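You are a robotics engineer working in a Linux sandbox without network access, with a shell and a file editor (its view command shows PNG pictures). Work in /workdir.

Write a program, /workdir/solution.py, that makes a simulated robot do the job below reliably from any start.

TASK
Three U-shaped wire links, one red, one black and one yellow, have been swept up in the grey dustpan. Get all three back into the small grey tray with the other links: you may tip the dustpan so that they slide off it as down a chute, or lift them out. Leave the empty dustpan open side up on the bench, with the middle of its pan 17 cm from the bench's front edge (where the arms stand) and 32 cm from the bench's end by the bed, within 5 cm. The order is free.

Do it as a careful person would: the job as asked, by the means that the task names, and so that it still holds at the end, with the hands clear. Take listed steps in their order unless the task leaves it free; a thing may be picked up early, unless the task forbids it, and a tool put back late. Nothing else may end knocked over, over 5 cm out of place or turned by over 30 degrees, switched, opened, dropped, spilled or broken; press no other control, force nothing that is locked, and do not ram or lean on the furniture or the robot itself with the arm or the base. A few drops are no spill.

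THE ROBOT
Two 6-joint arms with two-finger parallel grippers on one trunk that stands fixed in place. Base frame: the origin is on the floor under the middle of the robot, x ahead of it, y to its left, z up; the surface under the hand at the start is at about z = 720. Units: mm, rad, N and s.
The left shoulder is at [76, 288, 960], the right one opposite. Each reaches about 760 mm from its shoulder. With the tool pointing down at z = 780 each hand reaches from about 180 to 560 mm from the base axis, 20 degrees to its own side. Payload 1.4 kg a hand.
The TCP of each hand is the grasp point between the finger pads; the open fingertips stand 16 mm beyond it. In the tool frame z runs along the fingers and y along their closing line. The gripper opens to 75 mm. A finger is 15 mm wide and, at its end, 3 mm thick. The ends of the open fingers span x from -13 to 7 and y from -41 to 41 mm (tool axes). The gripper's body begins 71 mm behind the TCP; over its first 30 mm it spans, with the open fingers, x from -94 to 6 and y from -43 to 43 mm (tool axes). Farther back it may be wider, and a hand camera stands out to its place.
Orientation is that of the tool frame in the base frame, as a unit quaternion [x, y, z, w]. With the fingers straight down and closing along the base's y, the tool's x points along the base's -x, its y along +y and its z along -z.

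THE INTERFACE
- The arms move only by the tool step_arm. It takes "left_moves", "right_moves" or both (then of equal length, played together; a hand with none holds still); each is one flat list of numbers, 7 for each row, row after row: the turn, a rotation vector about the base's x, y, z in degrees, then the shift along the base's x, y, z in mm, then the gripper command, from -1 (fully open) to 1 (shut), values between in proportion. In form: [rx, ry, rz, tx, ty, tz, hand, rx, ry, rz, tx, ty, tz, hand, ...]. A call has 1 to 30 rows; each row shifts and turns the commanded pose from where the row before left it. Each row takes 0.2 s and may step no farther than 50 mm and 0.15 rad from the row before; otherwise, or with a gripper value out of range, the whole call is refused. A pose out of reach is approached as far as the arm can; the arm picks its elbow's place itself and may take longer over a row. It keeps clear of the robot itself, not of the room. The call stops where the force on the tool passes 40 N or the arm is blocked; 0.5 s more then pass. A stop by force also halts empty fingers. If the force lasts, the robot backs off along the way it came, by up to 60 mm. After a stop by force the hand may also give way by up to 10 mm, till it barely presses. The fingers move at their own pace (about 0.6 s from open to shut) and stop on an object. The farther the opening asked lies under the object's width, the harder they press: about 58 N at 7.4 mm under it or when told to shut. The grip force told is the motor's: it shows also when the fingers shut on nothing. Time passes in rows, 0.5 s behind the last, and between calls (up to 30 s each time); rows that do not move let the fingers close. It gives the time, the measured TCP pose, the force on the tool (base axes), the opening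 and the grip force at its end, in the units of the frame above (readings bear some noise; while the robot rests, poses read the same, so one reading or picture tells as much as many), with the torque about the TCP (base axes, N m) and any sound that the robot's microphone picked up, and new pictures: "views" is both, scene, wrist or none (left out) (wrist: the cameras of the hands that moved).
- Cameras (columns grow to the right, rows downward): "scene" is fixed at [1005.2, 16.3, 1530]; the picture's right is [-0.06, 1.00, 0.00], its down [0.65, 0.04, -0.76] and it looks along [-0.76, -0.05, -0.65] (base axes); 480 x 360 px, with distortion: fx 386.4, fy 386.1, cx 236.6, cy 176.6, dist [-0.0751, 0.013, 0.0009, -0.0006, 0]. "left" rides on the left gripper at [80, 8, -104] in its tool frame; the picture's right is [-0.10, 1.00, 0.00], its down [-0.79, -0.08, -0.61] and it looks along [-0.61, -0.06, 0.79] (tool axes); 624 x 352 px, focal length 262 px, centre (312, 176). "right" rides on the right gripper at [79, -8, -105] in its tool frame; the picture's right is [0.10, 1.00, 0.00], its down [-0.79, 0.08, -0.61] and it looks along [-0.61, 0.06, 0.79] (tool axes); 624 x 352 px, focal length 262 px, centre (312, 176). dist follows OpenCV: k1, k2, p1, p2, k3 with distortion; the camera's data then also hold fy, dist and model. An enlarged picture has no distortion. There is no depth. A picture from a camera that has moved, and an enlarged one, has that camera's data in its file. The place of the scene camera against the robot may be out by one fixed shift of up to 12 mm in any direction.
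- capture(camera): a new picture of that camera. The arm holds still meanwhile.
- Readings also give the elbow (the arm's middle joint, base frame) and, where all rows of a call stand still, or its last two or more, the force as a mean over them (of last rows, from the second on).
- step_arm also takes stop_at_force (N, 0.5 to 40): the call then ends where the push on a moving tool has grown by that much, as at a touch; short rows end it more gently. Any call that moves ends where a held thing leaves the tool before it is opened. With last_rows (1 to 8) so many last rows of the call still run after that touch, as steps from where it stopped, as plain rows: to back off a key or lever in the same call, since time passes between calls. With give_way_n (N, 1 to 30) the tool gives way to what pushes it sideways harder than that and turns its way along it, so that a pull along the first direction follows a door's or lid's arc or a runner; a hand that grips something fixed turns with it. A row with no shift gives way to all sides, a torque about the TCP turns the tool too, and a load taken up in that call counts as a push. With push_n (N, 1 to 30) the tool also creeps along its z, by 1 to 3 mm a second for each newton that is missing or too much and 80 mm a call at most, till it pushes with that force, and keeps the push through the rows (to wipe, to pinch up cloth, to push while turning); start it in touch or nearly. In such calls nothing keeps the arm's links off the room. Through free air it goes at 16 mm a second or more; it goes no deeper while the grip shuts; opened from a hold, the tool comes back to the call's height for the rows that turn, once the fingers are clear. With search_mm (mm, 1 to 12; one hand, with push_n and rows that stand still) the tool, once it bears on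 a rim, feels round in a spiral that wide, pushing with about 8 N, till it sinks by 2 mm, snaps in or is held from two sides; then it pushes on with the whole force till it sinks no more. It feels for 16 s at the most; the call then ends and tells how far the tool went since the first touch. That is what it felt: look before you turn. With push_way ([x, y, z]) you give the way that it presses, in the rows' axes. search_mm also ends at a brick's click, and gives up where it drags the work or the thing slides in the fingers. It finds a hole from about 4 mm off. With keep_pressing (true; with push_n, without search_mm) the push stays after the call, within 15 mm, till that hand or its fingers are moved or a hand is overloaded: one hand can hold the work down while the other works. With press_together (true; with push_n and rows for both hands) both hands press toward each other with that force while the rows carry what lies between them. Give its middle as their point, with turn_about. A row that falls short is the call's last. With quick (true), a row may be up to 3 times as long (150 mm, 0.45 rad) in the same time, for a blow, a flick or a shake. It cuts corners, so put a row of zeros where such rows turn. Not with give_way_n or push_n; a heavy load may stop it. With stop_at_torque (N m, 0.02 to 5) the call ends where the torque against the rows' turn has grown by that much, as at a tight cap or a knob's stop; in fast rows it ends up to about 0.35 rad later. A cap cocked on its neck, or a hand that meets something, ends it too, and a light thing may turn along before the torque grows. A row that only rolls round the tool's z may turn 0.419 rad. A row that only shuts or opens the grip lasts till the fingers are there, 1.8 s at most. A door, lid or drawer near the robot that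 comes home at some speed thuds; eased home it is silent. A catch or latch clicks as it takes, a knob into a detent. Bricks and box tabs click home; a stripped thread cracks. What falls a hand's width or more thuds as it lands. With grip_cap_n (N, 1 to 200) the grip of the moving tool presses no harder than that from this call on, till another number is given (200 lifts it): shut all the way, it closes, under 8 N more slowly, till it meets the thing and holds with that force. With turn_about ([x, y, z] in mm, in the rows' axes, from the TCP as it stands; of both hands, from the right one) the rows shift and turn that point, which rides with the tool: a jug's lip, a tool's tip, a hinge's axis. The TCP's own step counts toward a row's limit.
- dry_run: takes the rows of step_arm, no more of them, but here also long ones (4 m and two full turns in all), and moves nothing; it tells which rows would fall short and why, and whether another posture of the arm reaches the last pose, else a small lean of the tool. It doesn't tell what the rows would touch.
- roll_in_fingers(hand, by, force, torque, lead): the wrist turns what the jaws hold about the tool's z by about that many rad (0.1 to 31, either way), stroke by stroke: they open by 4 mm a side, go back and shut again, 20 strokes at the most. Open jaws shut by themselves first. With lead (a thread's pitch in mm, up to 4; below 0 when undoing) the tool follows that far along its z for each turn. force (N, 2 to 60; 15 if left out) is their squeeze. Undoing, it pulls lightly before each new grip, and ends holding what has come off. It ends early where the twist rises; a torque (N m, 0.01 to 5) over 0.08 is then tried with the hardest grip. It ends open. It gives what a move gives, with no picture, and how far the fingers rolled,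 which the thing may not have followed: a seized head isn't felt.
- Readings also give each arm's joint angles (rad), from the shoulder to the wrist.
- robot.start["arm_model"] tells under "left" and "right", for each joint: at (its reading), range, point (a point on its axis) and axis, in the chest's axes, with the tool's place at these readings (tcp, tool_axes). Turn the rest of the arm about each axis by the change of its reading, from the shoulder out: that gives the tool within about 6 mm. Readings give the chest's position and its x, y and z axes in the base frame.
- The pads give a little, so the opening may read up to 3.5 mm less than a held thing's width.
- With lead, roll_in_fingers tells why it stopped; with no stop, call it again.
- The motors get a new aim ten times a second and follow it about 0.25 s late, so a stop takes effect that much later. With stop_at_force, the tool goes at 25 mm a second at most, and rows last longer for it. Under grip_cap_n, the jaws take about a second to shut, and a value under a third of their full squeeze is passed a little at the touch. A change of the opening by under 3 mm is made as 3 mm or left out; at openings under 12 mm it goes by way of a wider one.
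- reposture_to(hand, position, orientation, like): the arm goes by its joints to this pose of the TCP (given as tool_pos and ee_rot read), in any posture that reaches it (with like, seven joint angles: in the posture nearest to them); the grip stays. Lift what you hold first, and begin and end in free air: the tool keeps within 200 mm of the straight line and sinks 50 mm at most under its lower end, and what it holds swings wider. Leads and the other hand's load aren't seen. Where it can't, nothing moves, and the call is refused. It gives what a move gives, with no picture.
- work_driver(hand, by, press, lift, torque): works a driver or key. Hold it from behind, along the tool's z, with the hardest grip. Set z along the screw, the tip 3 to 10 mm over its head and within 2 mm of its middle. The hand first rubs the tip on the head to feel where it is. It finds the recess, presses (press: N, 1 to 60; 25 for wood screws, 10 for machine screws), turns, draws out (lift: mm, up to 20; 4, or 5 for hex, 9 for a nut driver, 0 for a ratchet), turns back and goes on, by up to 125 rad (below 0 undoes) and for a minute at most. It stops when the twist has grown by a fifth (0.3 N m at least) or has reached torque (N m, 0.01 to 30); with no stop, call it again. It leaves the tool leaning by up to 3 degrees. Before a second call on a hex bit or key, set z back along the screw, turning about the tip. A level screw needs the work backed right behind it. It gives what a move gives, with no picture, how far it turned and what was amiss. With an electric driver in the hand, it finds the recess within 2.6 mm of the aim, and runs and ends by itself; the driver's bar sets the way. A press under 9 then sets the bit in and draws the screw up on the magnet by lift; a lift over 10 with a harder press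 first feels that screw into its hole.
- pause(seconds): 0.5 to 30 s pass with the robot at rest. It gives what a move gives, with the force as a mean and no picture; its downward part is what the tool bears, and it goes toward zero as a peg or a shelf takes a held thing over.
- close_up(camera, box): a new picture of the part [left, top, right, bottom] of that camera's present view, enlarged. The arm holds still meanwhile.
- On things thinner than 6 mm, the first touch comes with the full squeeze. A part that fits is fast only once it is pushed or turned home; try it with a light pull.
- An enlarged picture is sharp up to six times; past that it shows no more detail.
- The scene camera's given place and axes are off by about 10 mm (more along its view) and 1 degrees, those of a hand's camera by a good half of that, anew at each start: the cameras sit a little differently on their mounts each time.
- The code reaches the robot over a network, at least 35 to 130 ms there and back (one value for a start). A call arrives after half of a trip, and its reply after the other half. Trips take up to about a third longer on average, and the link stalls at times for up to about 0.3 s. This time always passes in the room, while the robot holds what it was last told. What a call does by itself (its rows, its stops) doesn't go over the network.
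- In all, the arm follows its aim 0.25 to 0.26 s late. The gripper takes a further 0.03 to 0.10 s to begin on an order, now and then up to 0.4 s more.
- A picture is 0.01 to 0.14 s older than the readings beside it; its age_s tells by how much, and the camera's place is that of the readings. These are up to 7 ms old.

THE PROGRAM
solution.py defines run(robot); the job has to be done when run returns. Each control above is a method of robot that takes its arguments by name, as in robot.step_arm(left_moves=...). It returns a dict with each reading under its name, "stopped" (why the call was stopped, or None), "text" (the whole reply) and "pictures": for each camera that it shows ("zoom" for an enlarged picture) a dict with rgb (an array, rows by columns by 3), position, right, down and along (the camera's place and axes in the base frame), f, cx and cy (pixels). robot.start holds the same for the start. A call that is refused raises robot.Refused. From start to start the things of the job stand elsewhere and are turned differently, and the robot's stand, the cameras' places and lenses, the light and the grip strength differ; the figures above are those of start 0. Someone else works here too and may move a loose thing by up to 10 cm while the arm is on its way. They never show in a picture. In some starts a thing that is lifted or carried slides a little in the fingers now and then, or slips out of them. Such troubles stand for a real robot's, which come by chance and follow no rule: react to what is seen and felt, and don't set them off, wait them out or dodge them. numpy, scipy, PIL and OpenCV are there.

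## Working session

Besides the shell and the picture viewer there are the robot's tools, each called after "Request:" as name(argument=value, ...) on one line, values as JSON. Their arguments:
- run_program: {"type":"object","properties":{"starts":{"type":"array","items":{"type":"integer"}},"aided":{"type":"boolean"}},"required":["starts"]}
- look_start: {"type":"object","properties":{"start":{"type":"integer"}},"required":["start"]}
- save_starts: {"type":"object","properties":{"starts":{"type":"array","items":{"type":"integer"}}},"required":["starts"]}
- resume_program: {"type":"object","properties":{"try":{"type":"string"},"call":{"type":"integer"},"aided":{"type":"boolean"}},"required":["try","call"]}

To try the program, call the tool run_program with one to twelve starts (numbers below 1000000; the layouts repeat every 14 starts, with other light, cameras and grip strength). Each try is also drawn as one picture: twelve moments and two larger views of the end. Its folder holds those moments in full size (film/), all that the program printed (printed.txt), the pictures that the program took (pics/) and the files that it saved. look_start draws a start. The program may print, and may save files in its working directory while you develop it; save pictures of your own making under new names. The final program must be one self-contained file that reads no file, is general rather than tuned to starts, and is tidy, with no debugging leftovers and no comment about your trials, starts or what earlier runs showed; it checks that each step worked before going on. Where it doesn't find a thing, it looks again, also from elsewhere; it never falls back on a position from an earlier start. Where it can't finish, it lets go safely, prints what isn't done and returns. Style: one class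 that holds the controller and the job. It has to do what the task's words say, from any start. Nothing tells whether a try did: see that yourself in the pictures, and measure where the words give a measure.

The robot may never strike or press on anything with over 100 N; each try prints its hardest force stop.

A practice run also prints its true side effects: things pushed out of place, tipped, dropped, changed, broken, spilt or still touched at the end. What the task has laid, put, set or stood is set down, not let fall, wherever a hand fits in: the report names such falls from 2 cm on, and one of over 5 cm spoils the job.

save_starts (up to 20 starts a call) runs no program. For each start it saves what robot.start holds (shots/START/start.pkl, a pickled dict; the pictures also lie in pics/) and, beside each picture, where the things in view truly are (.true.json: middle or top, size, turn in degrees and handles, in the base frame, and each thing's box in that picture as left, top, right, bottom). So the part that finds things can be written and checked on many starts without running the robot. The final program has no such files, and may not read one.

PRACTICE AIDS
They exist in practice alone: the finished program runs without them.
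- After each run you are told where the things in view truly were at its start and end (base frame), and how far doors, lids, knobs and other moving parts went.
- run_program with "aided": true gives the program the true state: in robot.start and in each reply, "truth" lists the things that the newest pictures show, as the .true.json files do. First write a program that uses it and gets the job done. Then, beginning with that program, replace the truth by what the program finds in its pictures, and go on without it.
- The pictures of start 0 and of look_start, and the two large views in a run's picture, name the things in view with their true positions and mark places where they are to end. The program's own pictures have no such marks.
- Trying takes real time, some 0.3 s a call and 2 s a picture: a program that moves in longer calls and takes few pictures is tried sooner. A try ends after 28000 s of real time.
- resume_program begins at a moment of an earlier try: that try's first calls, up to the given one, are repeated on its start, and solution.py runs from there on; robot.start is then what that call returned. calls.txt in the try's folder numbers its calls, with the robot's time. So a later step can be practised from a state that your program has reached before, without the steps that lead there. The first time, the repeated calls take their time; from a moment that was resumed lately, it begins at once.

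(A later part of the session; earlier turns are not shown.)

Request:
run_program(starts=[3,4,5,6,7,8,9,10])

```text
start 3: the program ran to its end; ended at 141 s after 71 calls; force stops 0; side effects: none; picture: runs/009_start3/film.png
truly, at the start (base frame, mm): narrow red wire link middle [400.0, -73.0, 725.0], turned -90.0 degrees; grey link tray middle [256.0, 209.0, 731.0], turned 18.0 degrees; narrow black wire link middle [350.0, -54.0, 725.0], turned -90.0 degrees; narrow yellow wire link middle [300.0, -73.0, 725.0], turned -90.0 degrees; dustpan middle [350.0, -118.0, 752.0], turned 90.0 degrees; bench front top [300.0, 50.0, 720.0], turned -90.0 degrees; wide grey wire link middle [272.0, 180.0, 725.0], turned 120.0 degrees; wide orange wire link middle [322.0, 198.0, 725.0], turned 143.0 degrees; wide white wire link middle [222.0, 164.0, 725.0], turned 97.0 degrees; charging cable plug middle [458.0, 212.0, 723.0], turned -78.0 degrees; breaker lever middle [588.0, 101.0, 779.0], turned to -22.0 degrees (shut -22.0, open 22.0); green rocker switch middle [600.0, 9.0, 765.0], turned to -8.0 degrees (shut -8.0, open 8.0); yellow feed lead middle [626.0, 114.0, 780.0]; red switch lead middle [608.0, 38.0, 752.0]; 8 cm straight yellow wire middle [570.0, -185.0, 732.0]; long-nose pliers middle [630.0, 198.0, 737.0], turned -8.0 degrees
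truly, at the end (base frame, mm): narrow red wire link middle [390.0, -191.0, 725.0], turned -90.0 degrees; grey link tray middle [256.0, 209.0, 731.0], turned 18.0 degrees; narrow black wire link middle [237.0, 223.0, 725.0], turned -73.0 degrees; narrow yellow wire link middle [277.0, 235.0, 725.0], turned -90.0 degrees; dustpan middle [340.0, -236.0, 752.0], turned 90.0 degrees; bench front top [300.0, 50.0, 720.0], turned -90.0 degrees; wide orange wire link middle [322.0, 198.0, 725.0], turned 143.0 degrees; wide grey wire link middle [272.0, 180.0, 725.0], turned 120.0 degrees; wide white wire link middle [222.0, 164.0, 725.0], turned 97.0 degrees; white charging cable middle [451.0, 399.0, 749.0]; charging cable plug middle [458.0, 212.0, 723.0], turned -78.0 degrees; white charger middle [490.0, 519.0, 771.0], turned -77.0 degrees; empty blister pack middle [552.0, 392.0, 725.0], turned -28.0 degrees; 8 cm straight yellow wire middle [570.0, -185.0, 732.0]; power strip middle [478.0, 572.0, 735.0], turned -77.0 degrees; black plug middle [471.0, 601.0, 759.0], turned -77.0 degrees
truly, parts that move: breaker lever turns from -22 (shut) to 22 (open) degrees: -22 at the start, -22 to -22 on the way, -22 at the end; green rocker switch turns from -8 (shut) to 8 (open) degrees: -8 at the start, -8 to -8 on the way, -8 at the end; long-nose pliers handle turns from 0 (shut) to 32 (open) degrees: 4 at the start, 4 to 4 on the way, 4 at the end; combination pliers handle turns from 0 (shut) to 32 (open) degrees: 0 at the start, 0 to 0 on the way, 0 at the end
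Not done: the red link isn't in the tray.
 calls 71 time 138.1

start 4: the program ran to its end; ended at 269 s after 145 calls; force stops 0; side effects: none; picture: runs/009_start4/film.png
truly, at the start (base frame, mm): narrow red wire link middle [400.0, -124.0, 725.0], turned -90.0 degrees; grey link tray middle [280.0, 215.0, 731.0], turned 51.0 degrees; narrow black wire link middle [350.0, -104.0, 725.0], turned -90.0 degrees; narrow yellow wire link middle [300.0, -124.0, 725.0], turned -90.0 degrees; dustpan middle [350.0, -168.0, 752.0], turned 90.0 degrees; bench front top [300.0, 0.0, 720.0], turned -90.0 degrees; wide white wire link middle [276.0, 159.0, 725.0], turned 130.0 degrees; wide grey wire link middle [309.0, 199.0, 725.0], turned 153.0 degrees; 8 cm straight yellow wire middle [570.0, -235.0, 732.0]; wide orange wire link middle [342.0, 240.0, 725.0], turned 176.0 degrees; charging cable plug middle [458.0, 161.0, 723.0], turned -78.0 degrees; 8 cm gently bent dark blue wire middle [614.0, -231.0, 731.0]; large cross-head screwdriver middle [671.0, -384.0, 733.0], turned 2.0 degrees; breaker lever middle [588.0, 51.0, 779.0], turned to -22.0 degrees (shut -22.0, open 22.0); 7 cm J-shaped black wire middle [648.0, -213.0, 735.0]; combination pliers middle [662.0, -280.0, 737.0], turned -7.0 degrees
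truly, at the end (base frame, mm): narrow red wire link middle [266.0, -187.0, 726.0], turned -121.0 degrees; grey link tray middle [280.0, 215.0, 731.0], turned 51.0 degrees; narrow black wire link middle [253.0, 204.0, 725.0], turned -60.0 degrees; narrow yellow wire link middle [289.0, 251.0, 725.0], turned -90.0 degrees; dustpan middle [339.0, -288.0, 752.0], turned 89.0 degrees; bench front top [300.0, 0.0, 720.0], turned -90.0 degrees; wide orange wire link middle [342.0, 240.0, 725.0], turned 176.0 degrees; wide grey wire link middle [309.0, 199.0, 725.0], turned 153.0 degrees; white charging cable middle [451.0, 349.0, 749.0]; wide white wire link middle [276.0, 159.0, 725.0], turned 130.0 degrees; white charger middle [490.0, 469.0, 771.0], turned -77.0 degrees; charging cable plug middle [458.0, 161.0, 723.0], turned -78.0 degrees; black lamp cord middle [296.0, 601.0, 738.0]; black plug middle [471.0, 551.0, 759.0], turned -77.0 degrees; power strip middle [478.0, 522.0, 735.0], turned -77.0 degrees; empty blister pack middle [553.0, 342.0, 725.0], turned -28.0 degrees
truly, parts that move: breaker lever turns from -22 (shut) to 22 (open) degrees: -22 at the start, -22 to -22 on the way, -22 at the end; green rocker switch turns from -8 (shut) to 8 (open) degrees: -8 at the start, -8 to -8 on the way, -8 at the end; long-nose pliers handle turns from 0 (shut) to 32 (open) degrees: 4 at the start, 4 to 4 on the way, 4 at the end; combination pliers handle turns from 0 (shut) to 32 (open) degrees: 0 at the start, 0 to 0 on the way, 0 at the end
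Setback: the left hand reaches no free spot in the tray.
Not done: the red link isn't in the tray.
 calls 145 time 267.5

start 5: the program ran to its end; ended at 204 s after 108 calls; force stops 0; side effects: none; picture: runs/009_start5/film.png
truly, at the start (base frame, mm): narrow red wire link middle [400.0, -74.0, 725.0], turned -90.0 degrees; grey link tray middle [350.0, 225.0, 731.0], turned -96.0 degrees; narrow black wire link middle [350.0, -54.0, 725.0], turned -90.0 degrees; narrow yellow wire link middle [300.0, -74.0, 725.0], turned -90.0 degrees; dustpan middle [350.0, -118.0, 752.0], turned 90.0 degrees; bench front top [300.0, 50.0, 720.0], turned -90.0 degrees; wide orange wire link middle [313.0, 170.0, 725.0], turned 29.0 degrees; wide grey wire link middle [317.0, 222.0, 725.0], turned 6.0 degrees; wide white wire link middle [323.0, 274.0, 725.0], turned -17.0 degrees; charging cable plug middle [458.0, 211.0, 723.0], turned -78.0 degrees; breaker lever middle [588.0, 101.0, 779.0], turned to -22.0 degrees (shut -22.0, open 22.0); 8 cm straight yellow wire middle [570.0, -185.0, 732.0]; yellow feed lead middle [626.0, 113.0, 780.0]; green rocker switch middle [600.0, 9.0, 765.0], turned to -8.0 degrees (shut -8.0, open 8.0); white charging cable middle [451.0, 399.0, 749.0]; 8 cm gently bent dark blue wire middle [614.0, -181.0, 731.0]
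truly, at the end (base frame, mm): narrow red wire link middle [382.0, 276.0, 725.0], turned 0.0 degrees; grey link tray middle [350.0, 225.0, 731.0], turned -96.0 degrees; narrow black wire link middle [368.0, 233.0, 725.0], turned -75.0 degrees; narrow yellow wire link middle [364.0, 180.0, 725.0], turned -72.0 degrees; dustpan middle [336.0, -241.0, 752.0], turned 89.0 degrees; bench front top [300.0, 50.0, 720.0], turned -90.0 degrees; wide white wire link middle [323.0, 274.0, 725.0], turned -17.0 degrees; wide grey wire link middle [317.0, 222.0, 725.0], turned 6.0 degrees; white charging cable middle [451.0, 399.0, 749.0]; wide orange wire link middle [313.0, 170.0, 725.0], turned 29.0 degrees; charging cable plug middle [458.0, 211.0, 723.0], turned -78.0 degrees; white charger middle [490.0, 519.0, 771.0], turned -77.0 degrees; pink plastic scrap middle [508.0, 468.0, 722.0], turned -30.0 degrees; empty blister pack middle [553.0, 392.0, 725.0], turned -28.0 degrees; power strip middle [478.0, 572.0, 735.0], turned -77.0 degrees; black plug middle [471.0, 601.0, 759.0], turned -77.0 degrees
truly, parts that move: breaker lever turns from -22 (shut) to 22 (open) degrees: -22 at the start, -22 to -22 on the way, -22 at the end; green rocker switch turns from -8 (shut) to 8 (open) degrees: -8 at the start, -8 to -8 on the way, -8 at the end; long-nose pliers handle turns from 0 (shut) to 32 (open) degrees: 4 at the start, 4 to 4 on the way, 4 at the end; combination pliers handle turns from 0 (shut) to 32 (open) degrees: 0 at the start, 0 to 0 on the way, 0 at the end
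Done: the three links lie in the tray and the dustpan stands in its place.
 calls 108 time 202.3

start 6: the program ran to its end; ended at 209 s after 108 calls; force stops 0; side effects: none; picture: runs/009_start6/film.png
truly, at the start (base frame, mm): narrow red wire link middle [350.0, -73.0, 725.0], turned -90.0 degrees; grey link tray middle [289.0, 128.0, 731.0], turned 1.0 degrees; narrow black wire link middle [300.0, -54.0, 725.0], turned -90.0 degrees; narrow yellow wire link middle [250.0, -73.0, 725.0], turned -90.0 degrees; dustpan middle [300.0, -118.0, 752.0], turned 90.0 degrees; bench front top [250.0, 50.0, 720.0], turned -90.0 degrees; wide white wire link middle [243.0, 95.0, 725.0], turned 80.0 degrees; wide grey wire link middle [296.0, 96.0, 725.0], turned 103.0 degrees; wide orange wire link middle [348.0, 97.0, 725.0], turned 126.0 degrees; 8 cm straight yellow wire middle [520.0, -185.0, 732.0]; large cross-head screwdriver middle [622.0, -334.0, 733.0], turned 2.0 degrees; 8 cm gently bent dark blue wire middle [564.0, -181.0, 731.0]; combination pliers middle [612.0, -230.0, 737.0], turned -7.0 degrees; combination pliers handle middle [605.0, -215.0, 737.0], turned to 0.0 degrees (shut 0.0, open 32.0); 11 cm hooked dark blue wire middle [608.0, -186.0, 734.0]; 7 cm J-shaped black wire middle [598.0, -163.0, 735.0]
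truly, at the end (base frame, mm): narrow red wire link middle [238.0, 156.0, 725.0], turned -89.0 degrees; grey link tray middle [289.0, 128.0, 731.0], turned 1.0 degrees; narrow black wire link middle [276.0, 145.0, 725.0], turned -90.0 degrees; narrow yellow wire link middle [317.0, 154.0, 725.0], turned -91.0 degrees; dustpan middle [282.0, -245.0, 752.0], turned 90.0 degrees; bench front top [250.0, 50.0, 720.0], turned -90.0 degrees; white charging cable middle [401.0, 399.0, 749.0]; charging cable plug middle [408.0, 212.0, 723.0], turned -78.0 degrees; white charger middle [440.0, 519.0, 771.0], turned -77.0 degrees; empty blister pack middle [502.0, 392.0, 725.0], turned -28.0 degrees; 8 cm straight yellow wire middle [520.0, -185.0, 732.0]; wide grey wire link middle [296.0, 96.0, 725.0], turned 103.0 degrees; wide orange wire link middle [348.0, 97.0, 725.0], turned 126.0 degrees; wide white wire link middle [243.0, 95.0, 725.0], turned 80.0 degrees; power strip middle [428.0, 572.0, 735.0], turned -77.0 degrees; large cross-head screwdriver middle [622.0, -334.0, 733.0], turned 2.0 degrees
truly, parts that move: combination pliers handle turns from 0 (shut) to 32 (open) degrees: 0 at the start, 0 to 0 on the way, 0 at the end; breaker lever turns from -22 (shut) to 22 (open) degrees: -22 at the start, -22 to -22 on the way, -22 at the end; green rocker switch turns from -8 (shut) to 8 (open) degrees: -8 at the start, -8 to -8 on the way, -8 at the end; long-nose pliers handle turns from 0 (shut) to 32 (open) degrees: 4 at the start, 4 to 4 on the way, 4 at the end
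Done: the three links lie in the tray and the dustpan stands in its place.
 calls 108 time 206.7

start 7: the program ran to its end; ended at 168 s after 89 calls; force stops 0; side effects: none; picture: runs/009_start7/film.png
truly, at the start (base frame, mm): narrow red wire link middle [400.0, -24.0, 725.0], turned -90.0 degrees; grey link tray middle [332.0, 282.0, 731.0], turned 9.0 degrees; narrow black wire link middle [350.0, -4.0, 725.0], turned -90.0 degrees; narrow yellow wire link middle [300.0, -24.0, 725.0], turned -90.0 degrees; dustpan middle [350.0, -68.0, 752.0], turned 90.0 degrees; bench front top [300.0, 100.0, 720.0], turned -90.0 degrees; wide white wire link middle [291.0, 243.0, 725.0], turned 88.0 degrees; wide grey wire link middle [343.0, 251.0, 725.0], turned 111.0 degrees; wide orange wire link middle [395.0, 260.0, 725.0], turned 134.0 degrees; charging cable plug middle [458.0, 261.0, 723.0], turned -78.0 degrees; breaker lever middle [588.0, 151.0, 779.0], turned to -22.0 degrees (shut -22.0, open 22.0); 8 cm straight yellow wire middle [570.0, -135.0, 732.0]; green rocker switch middle [600.0, 59.0, 765.0], turned to -8.0 degrees (shut -8.0, open 8.0); yellow feed lead middle [626.0, 163.0, 780.0]; red switch lead middle [608.0, 88.0, 752.0]; 8 cm gently bent dark blue wire middle [614.0, -131.0, 731.0]
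truly, at the end (base frame, mm): narrow red wire link middle [279.0, 292.0, 725.0], turned -74.0 degrees; grey link tray middle [332.0, 282.0, 731.0], turned 9.0 degrees; narrow black wire link middle [368.0, 307.0, 725.0], turned -59.0 degrees; narrow yellow wire link middle [316.0, 297.0, 725.0], turned -74.0 degrees; dustpan middle [337.0, -186.0, 752.0], turned 91.0 degrees; bench front top [300.0, 100.0, 720.0], turned -90.0 degrees; wide white wire link middle [291.0, 243.0, 725.0], turned 88.0 degrees; wide grey wire link middle [343.0, 251.0, 725.0], turned 111.0 degrees; wide orange wire link middle [395.0, 260.0, 725.0], turned 134.0 degrees; charging cable plug middle [458.0, 261.0, 723.0], turned -78.0 degrees; white charging cable middle [451.0, 449.0, 749.0]; feed lead breaker end middle [575.0, 184.0, 755.0], turned -82.0 degrees; empty blister pack middle [553.0, 442.0, 725.0], turned -28.0 degrees; white charger middle [490.0, 569.0, 771.0], turned -77.0 degrees; breaker lever middle [588.0, 151.0, 779.0], turned to -22.0 degrees (shut -22.0, open 22.0); large cross-head screwdriver middle [671.0, -284.0, 733.0], turned 2.0 degrees
truly, parts that move: breaker lever turns from -22 (shut) to 22 (open) degrees: -22 at the start, -22 to -22 on the way, -22 at the end; green rocker switch turns from -8 (shut) to 8 (open) degrees: -8 at the start, -8 to -8 on the way, -8 at the end; long-nose pliers handle turns from 0 (shut) to 32 (open) degrees: 4 at the start, 4 to 4 on the way, 4 at the end; combination pliers handle turns from 0 (shut) to 32 (open) degrees: 0 at the start, 0 to 0 on the way, 0 at the end
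Done: the three links lie in the tray and the dustpan stands in its place.
 calls 89 time 166.3

start 8: the program ran to its end; ended at 285 s after 152 calls; force stops 0; side effects: none; picture: runs/009_start8/film.png
truly, at the start (base frame, mm): narrow red wire link middle [450.0, -73.0, 725.0], turned -90.0 degrees; grey link tray middle [329.0, 199.0, 731.0], turned 47.0 degrees; narrow black wire link middle [400.0, -54.0, 725.0], turned -90.0 degrees; narrow yellow wire link middle [350.0, -73.0, 725.0], turned -90.0 degrees; dustpan middle [400.0, -118.0, 752.0], turned 90.0 degrees; bench front top [350.0, 50.0, 720.0], turned -90.0 degrees; wide white wire link middle [322.0, 143.0, 725.0], turned 127.0 degrees; wide grey wire link middle [357.0, 182.0, 725.0], turned 149.0 degrees; 8 cm straight yellow wire middle [620.0, -185.0, 732.0]; wide orange wire link middle [392.0, 221.0, 725.0], turned 172.0 degrees; right bench drawer middle [443.0, -179.0, 618.0], slid to 0.0 (shut 0.0, open 340.0); 8 cm gently bent dark blue wire middle [664.0, -181.0, 731.0]; large cross-head screwdriver middle [722.0, -334.0, 733.0], turned 2.0 degrees; charging cable plug middle [508.0, 212.0, 723.0], turned -78.0 degrees; 7 cm J-shaped black wire middle [698.0, -163.0, 735.0]; combination pliers middle [712.0, -230.0, 737.0], turned -7.0 degrees
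truly, at the end (base frame, mm): narrow red wire link middle [279.0, 178.0, 725.0], turned -74.0 degrees; grey link tray middle [329.0, 199.0, 731.0], turned 47.0 degrees; narrow black wire link middle [340.0, 241.0, 725.0], turned 61.0 degrees; narrow yellow wire link middle [305.0, 195.0, 725.0], turned -89.0 degrees; dustpan middle [388.0, -239.0, 752.0], turned 90.0 degrees; bench front top [350.0, 50.0, 720.0], turned -90.0 degrees; wide orange wire link middle [392.0, 221.0, 725.0], turned 172.0 degrees; wide grey wire link middle [357.0, 182.0, 725.0], turned 149.0 degrees; wide white wire link middle [322.0, 143.0, 725.0], turned 127.0 degrees; white charging cable middle [501.0, 399.0, 749.0]; charging cable plug middle [508.0, 212.0, 723.0], turned -78.0 degrees; white charger middle [540.0, 519.0, 771.0], turned -77.0 degrees; black lamp cord middle [346.0, 651.0, 738.0]; right bench drawer middle [443.0, -179.0, 618.0], slid to 0.0 (shut 0.0, open 340.0); black plug middle [521.0, 601.0, 759.0], turned -77.0 degrees; power strip middle [528.0, 572.0, 735.0], turned -77.0 degrees
truly, parts that move: right bench drawer slides from 0 (shut) to 340 (open) mm: 0 at the start, 0 to 0 on the way, 0 at the end; breaker lever turns from -22 (shut) to 22 (open) degrees: -22 at the start, -22 to -22 on the way, -22 at the end; green rocker switch turns from -8 (shut) to 8 (open) degrees: -8 at the start, -8 to -8 on the way, -8 at the end; left bench drawer slides from 0 (shut) to 340 (open) mm: 0 at the start, 0 to 0 on the way, 0 at the end; long-nose pliers handle turns from 0 (shut) to 32 (open) degrees: 4 at the start, 4 to 4 on the way, 4 at the end; combination pliers handle turns from 0 (shut) to 32 (open) degrees: 0 at the start, 0 to 0 on the way, 0 at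 the end
Done: the three links lie in the tray and the dustpan stands in its place.
 calls 152 time 283.3

start 9: the program ran to its end; ended at 282 s after 153 calls; force stops 0; side effects: none; picture: runs/009_start9/film.png
truly, at the start (base frame, mm): narrow red wire link middle [450.0, -74.0, 725.0], turned -90.0 degrees; grey link tray middle [313.0, 254.0, 731.0], turned 110.0 degrees; narrow black wire link middle [400.0, -54.0, 725.0], turned -90.0 degrees; narrow yellow wire link middle [350.0, -74.0, 725.0], turned -90.0 degrees; dustpan middle [400.0, -118.0, 752.0], turned 90.0 degrees; bench front top [350.0, 50.0, 720.0], turned -90.0 degrees; wide white wire link middle [360.0, 222.0, 725.0], turned -171.0 degrees; wide grey wire link middle [341.0, 271.0, 725.0], turned -148.0 degrees; wide orange wire link middle [322.0, 320.0, 725.0], turned -125.0 degrees; charging cable plug middle [508.0, 211.0, 723.0], turned -78.0 degrees; 8 cm straight yellow wire middle [620.0, -185.0, 732.0]; 8 cm gently bent dark blue wire middle [664.0, -181.0, 731.0]; breaker lever middle [638.0, 101.0, 779.0], turned to -22.0 degrees (shut -22.0, open 22.0); green rocker switch middle [650.0, 9.0, 765.0], turned to -8.0 degrees (shut -8.0, open 8.0); 7 cm J-shaped black wire middle [698.0, -163.0, 735.0]; 5 cm straight red wire middle [695.0, -139.0, 731.0]
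truly, at the end (base frame, mm): narrow red wire link middle [277.0, 298.0, 725.0], turned 25.0 degrees; grey link tray middle [313.0, 254.0, 731.0], turned 110.0 degrees; narrow black wire link middle [290.0, 260.0, 725.0], turned -77.0 degrees; narrow yellow wire link middle [309.0, 209.0, 725.0], turned -91.0 degrees; dustpan middle [389.0, -231.0, 752.0], turned 91.0 degrees; bench front top [350.0, 50.0, 720.0], turned -90.0 degrees; wide orange wire link middle [322.0, 320.0, 725.0], turned -125.0 degrees; wide grey wire link middle [341.0, 271.0, 725.0], turned -148.0 degrees; wide white wire link middle [360.0, 222.0, 725.0], turned -171.0 degrees; white charging cable middle [501.0, 399.0, 749.0]; charging cable plug middle [508.0, 211.0, 723.0], turned -78.0 degrees; white charger middle [540.0, 519.0, 771.0], turned -77.0 degrees; left bench drawer middle [443.0, 377.0, 618.0], slid to 0.0 (shut 0.0, open 340.0); black lamp cord middle [346.0, 651.0, 738.0]; empty blister pack middle [603.0, 392.0, 725.0], turned -28.0 degrees; right bench drawer middle [443.0, -179.0, 618.0], slid to 0.0 (shut 0.0, open 340.0)
truly, parts that move: breaker lever turns from -22 (shut) to 22 (open) degrees: -22 at the start, -22 to -22 on the way, -22 at the end; green rocker switch turns from -8 (shut) to 8 (open) degrees: -8 at the start, -8 to -8 on the way, -8 at the end; right bench drawer slides from 0 (shut) to 340 (open) mm: 0 at the start, 0 to 0 on the way, 0 at the end; left bench drawer slides from 0 (shut) to 340 (open) mm: 0 at the start, 0 to 0 on the way, 0 at the end; long-nose pliers handle turns from 0 (shut) to 32 (open) degrees: 4 at the start, 4 to 4 on the way, 4 at the end; power strip switch turns from -10 (shut) to 10 (open) degrees: 10 at the start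, 10 to 10 on the way, 10 at the end; combination pliers handle turns from 0 (shut) to 32 (open) degrees: 0 at the start, 0 to 0 on the way, 0 at the end
Done: the three links lie in the tray and the dustpan stands in its place.
 calls 153 time 279.8

start 10: the program ran to its end; ended at 175 s after 90 calls; force stops 0; side effects: none; picture: runs/009_start10/film.png
truly, at the start (base frame, mm): narrow red wire link middle [450.0, -124.0, 725.0], turned -90.0 degrees; grey link tray middle [282.0, 112.0, 731.0], turned 178.0 degrees; narrow black wire link middle [400.0, -104.0, 725.0], turned -90.0 degrees; narrow yellow wire link middle [350.0, -124.0, 725.0], turned -90.0 degrees; dustpan middle [400.0, -168.0, 752.0], turned 90.0 degrees; bench front top [350.0, 0.0, 720.0], turned -90.0 degrees; wide white wire link middle [329.0, 143.0, 725.0], turned -103.0 degrees; wide grey wire link middle [277.0, 145.0, 725.0], turned -80.0 degrees; charging cable plug middle [508.0, 161.0, 723.0], turned -78.0 degrees; breaker lever middle [638.0, 51.0, 779.0], turned to -22.0 degrees (shut -22.0, open 22.0); 8 cm straight yellow wire middle [620.0, -235.0, 732.0]; white charging cable middle [501.0, 349.0, 749.0]; green rocker switch middle [650.0, -41.0, 765.0], turned to -8.0 degrees (shut -8.0, open 8.0); yellow feed lead middle [676.0, 63.0, 780.0]; red switch lead middle [658.0, -12.0, 752.0]; long-nose pliers middle [680.0, 148.0, 737.0], turned -8.0 degrees
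truly, at the end (base frame, mm): narrow red wire link middle [275.0, 101.0, 725.0], turned -14.0 degrees; grey link tray middle [282.0, 109.0, 731.0], turned 178.0 degrees; narrow black wire link middle [314.0, 86.0, 725.0], turned -16.0 degrees; narrow yellow wire link middle [264.0, 71.0, 725.0], turned -44.0 degrees; dustpan middle [379.0, -293.0, 752.0], turned 90.0 degrees; bench front top [350.0, 0.0, 720.0], turned -90.0 degrees; wide grey wire link middle [277.0, 142.0, 725.0], turned -80.0 degrees; wide orange wire link middle [225.0, 143.0, 725.0], turned -57.0 degrees; wide white wire link middle [330.0, 140.0, 725.0], turned -103.0 degrees; white charging cable middle [501.0, 349.0, 749.0]; white charger middle [540.0, 469.0, 771.0], turned -77.0 degrees; black lamp cord middle [346.0, 601.0, 738.0]; charging cable plug middle [508.0, 161.0, 723.0], turned -78.0 degrees; pink plastic scrap middle [558.0, 418.0, 722.0], turned -30.0 degrees; right bench drawer middle [443.0, -229.0, 618.0], slid to 0.0 (shut 0.0, open 340.0); power strip middle [528.0, 522.0, 735.0], turned -77.0 degrees
truly, parts that move: breaker lever turns from -22 (shut) to 22 (open) degrees: -22 at the start, -22 to -22 on the way, -22 at the end; green rocker switch turns from -8 (shut) to 8 (open) degrees: -8 at the start, -8 to -8 on the way, -8 at the end; right bench drawer slides from 0 (shut) to 340 (open) mm: 0 at the start, 0 to 0 on the way, 0 at the end; combination pliers handle turns from 0 (shut) to 32 (open) degrees: 0 at the start, 0 to 0 on the way, 0 at the end
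Setback: the right hand doesn't get to [254.  87. 750.].
Setback: the right hand doesn't get to [249.  62. 815.].
Done: the three links lie in the tray and the dustpan stands in its place.
 calls 90 time 173.3
```

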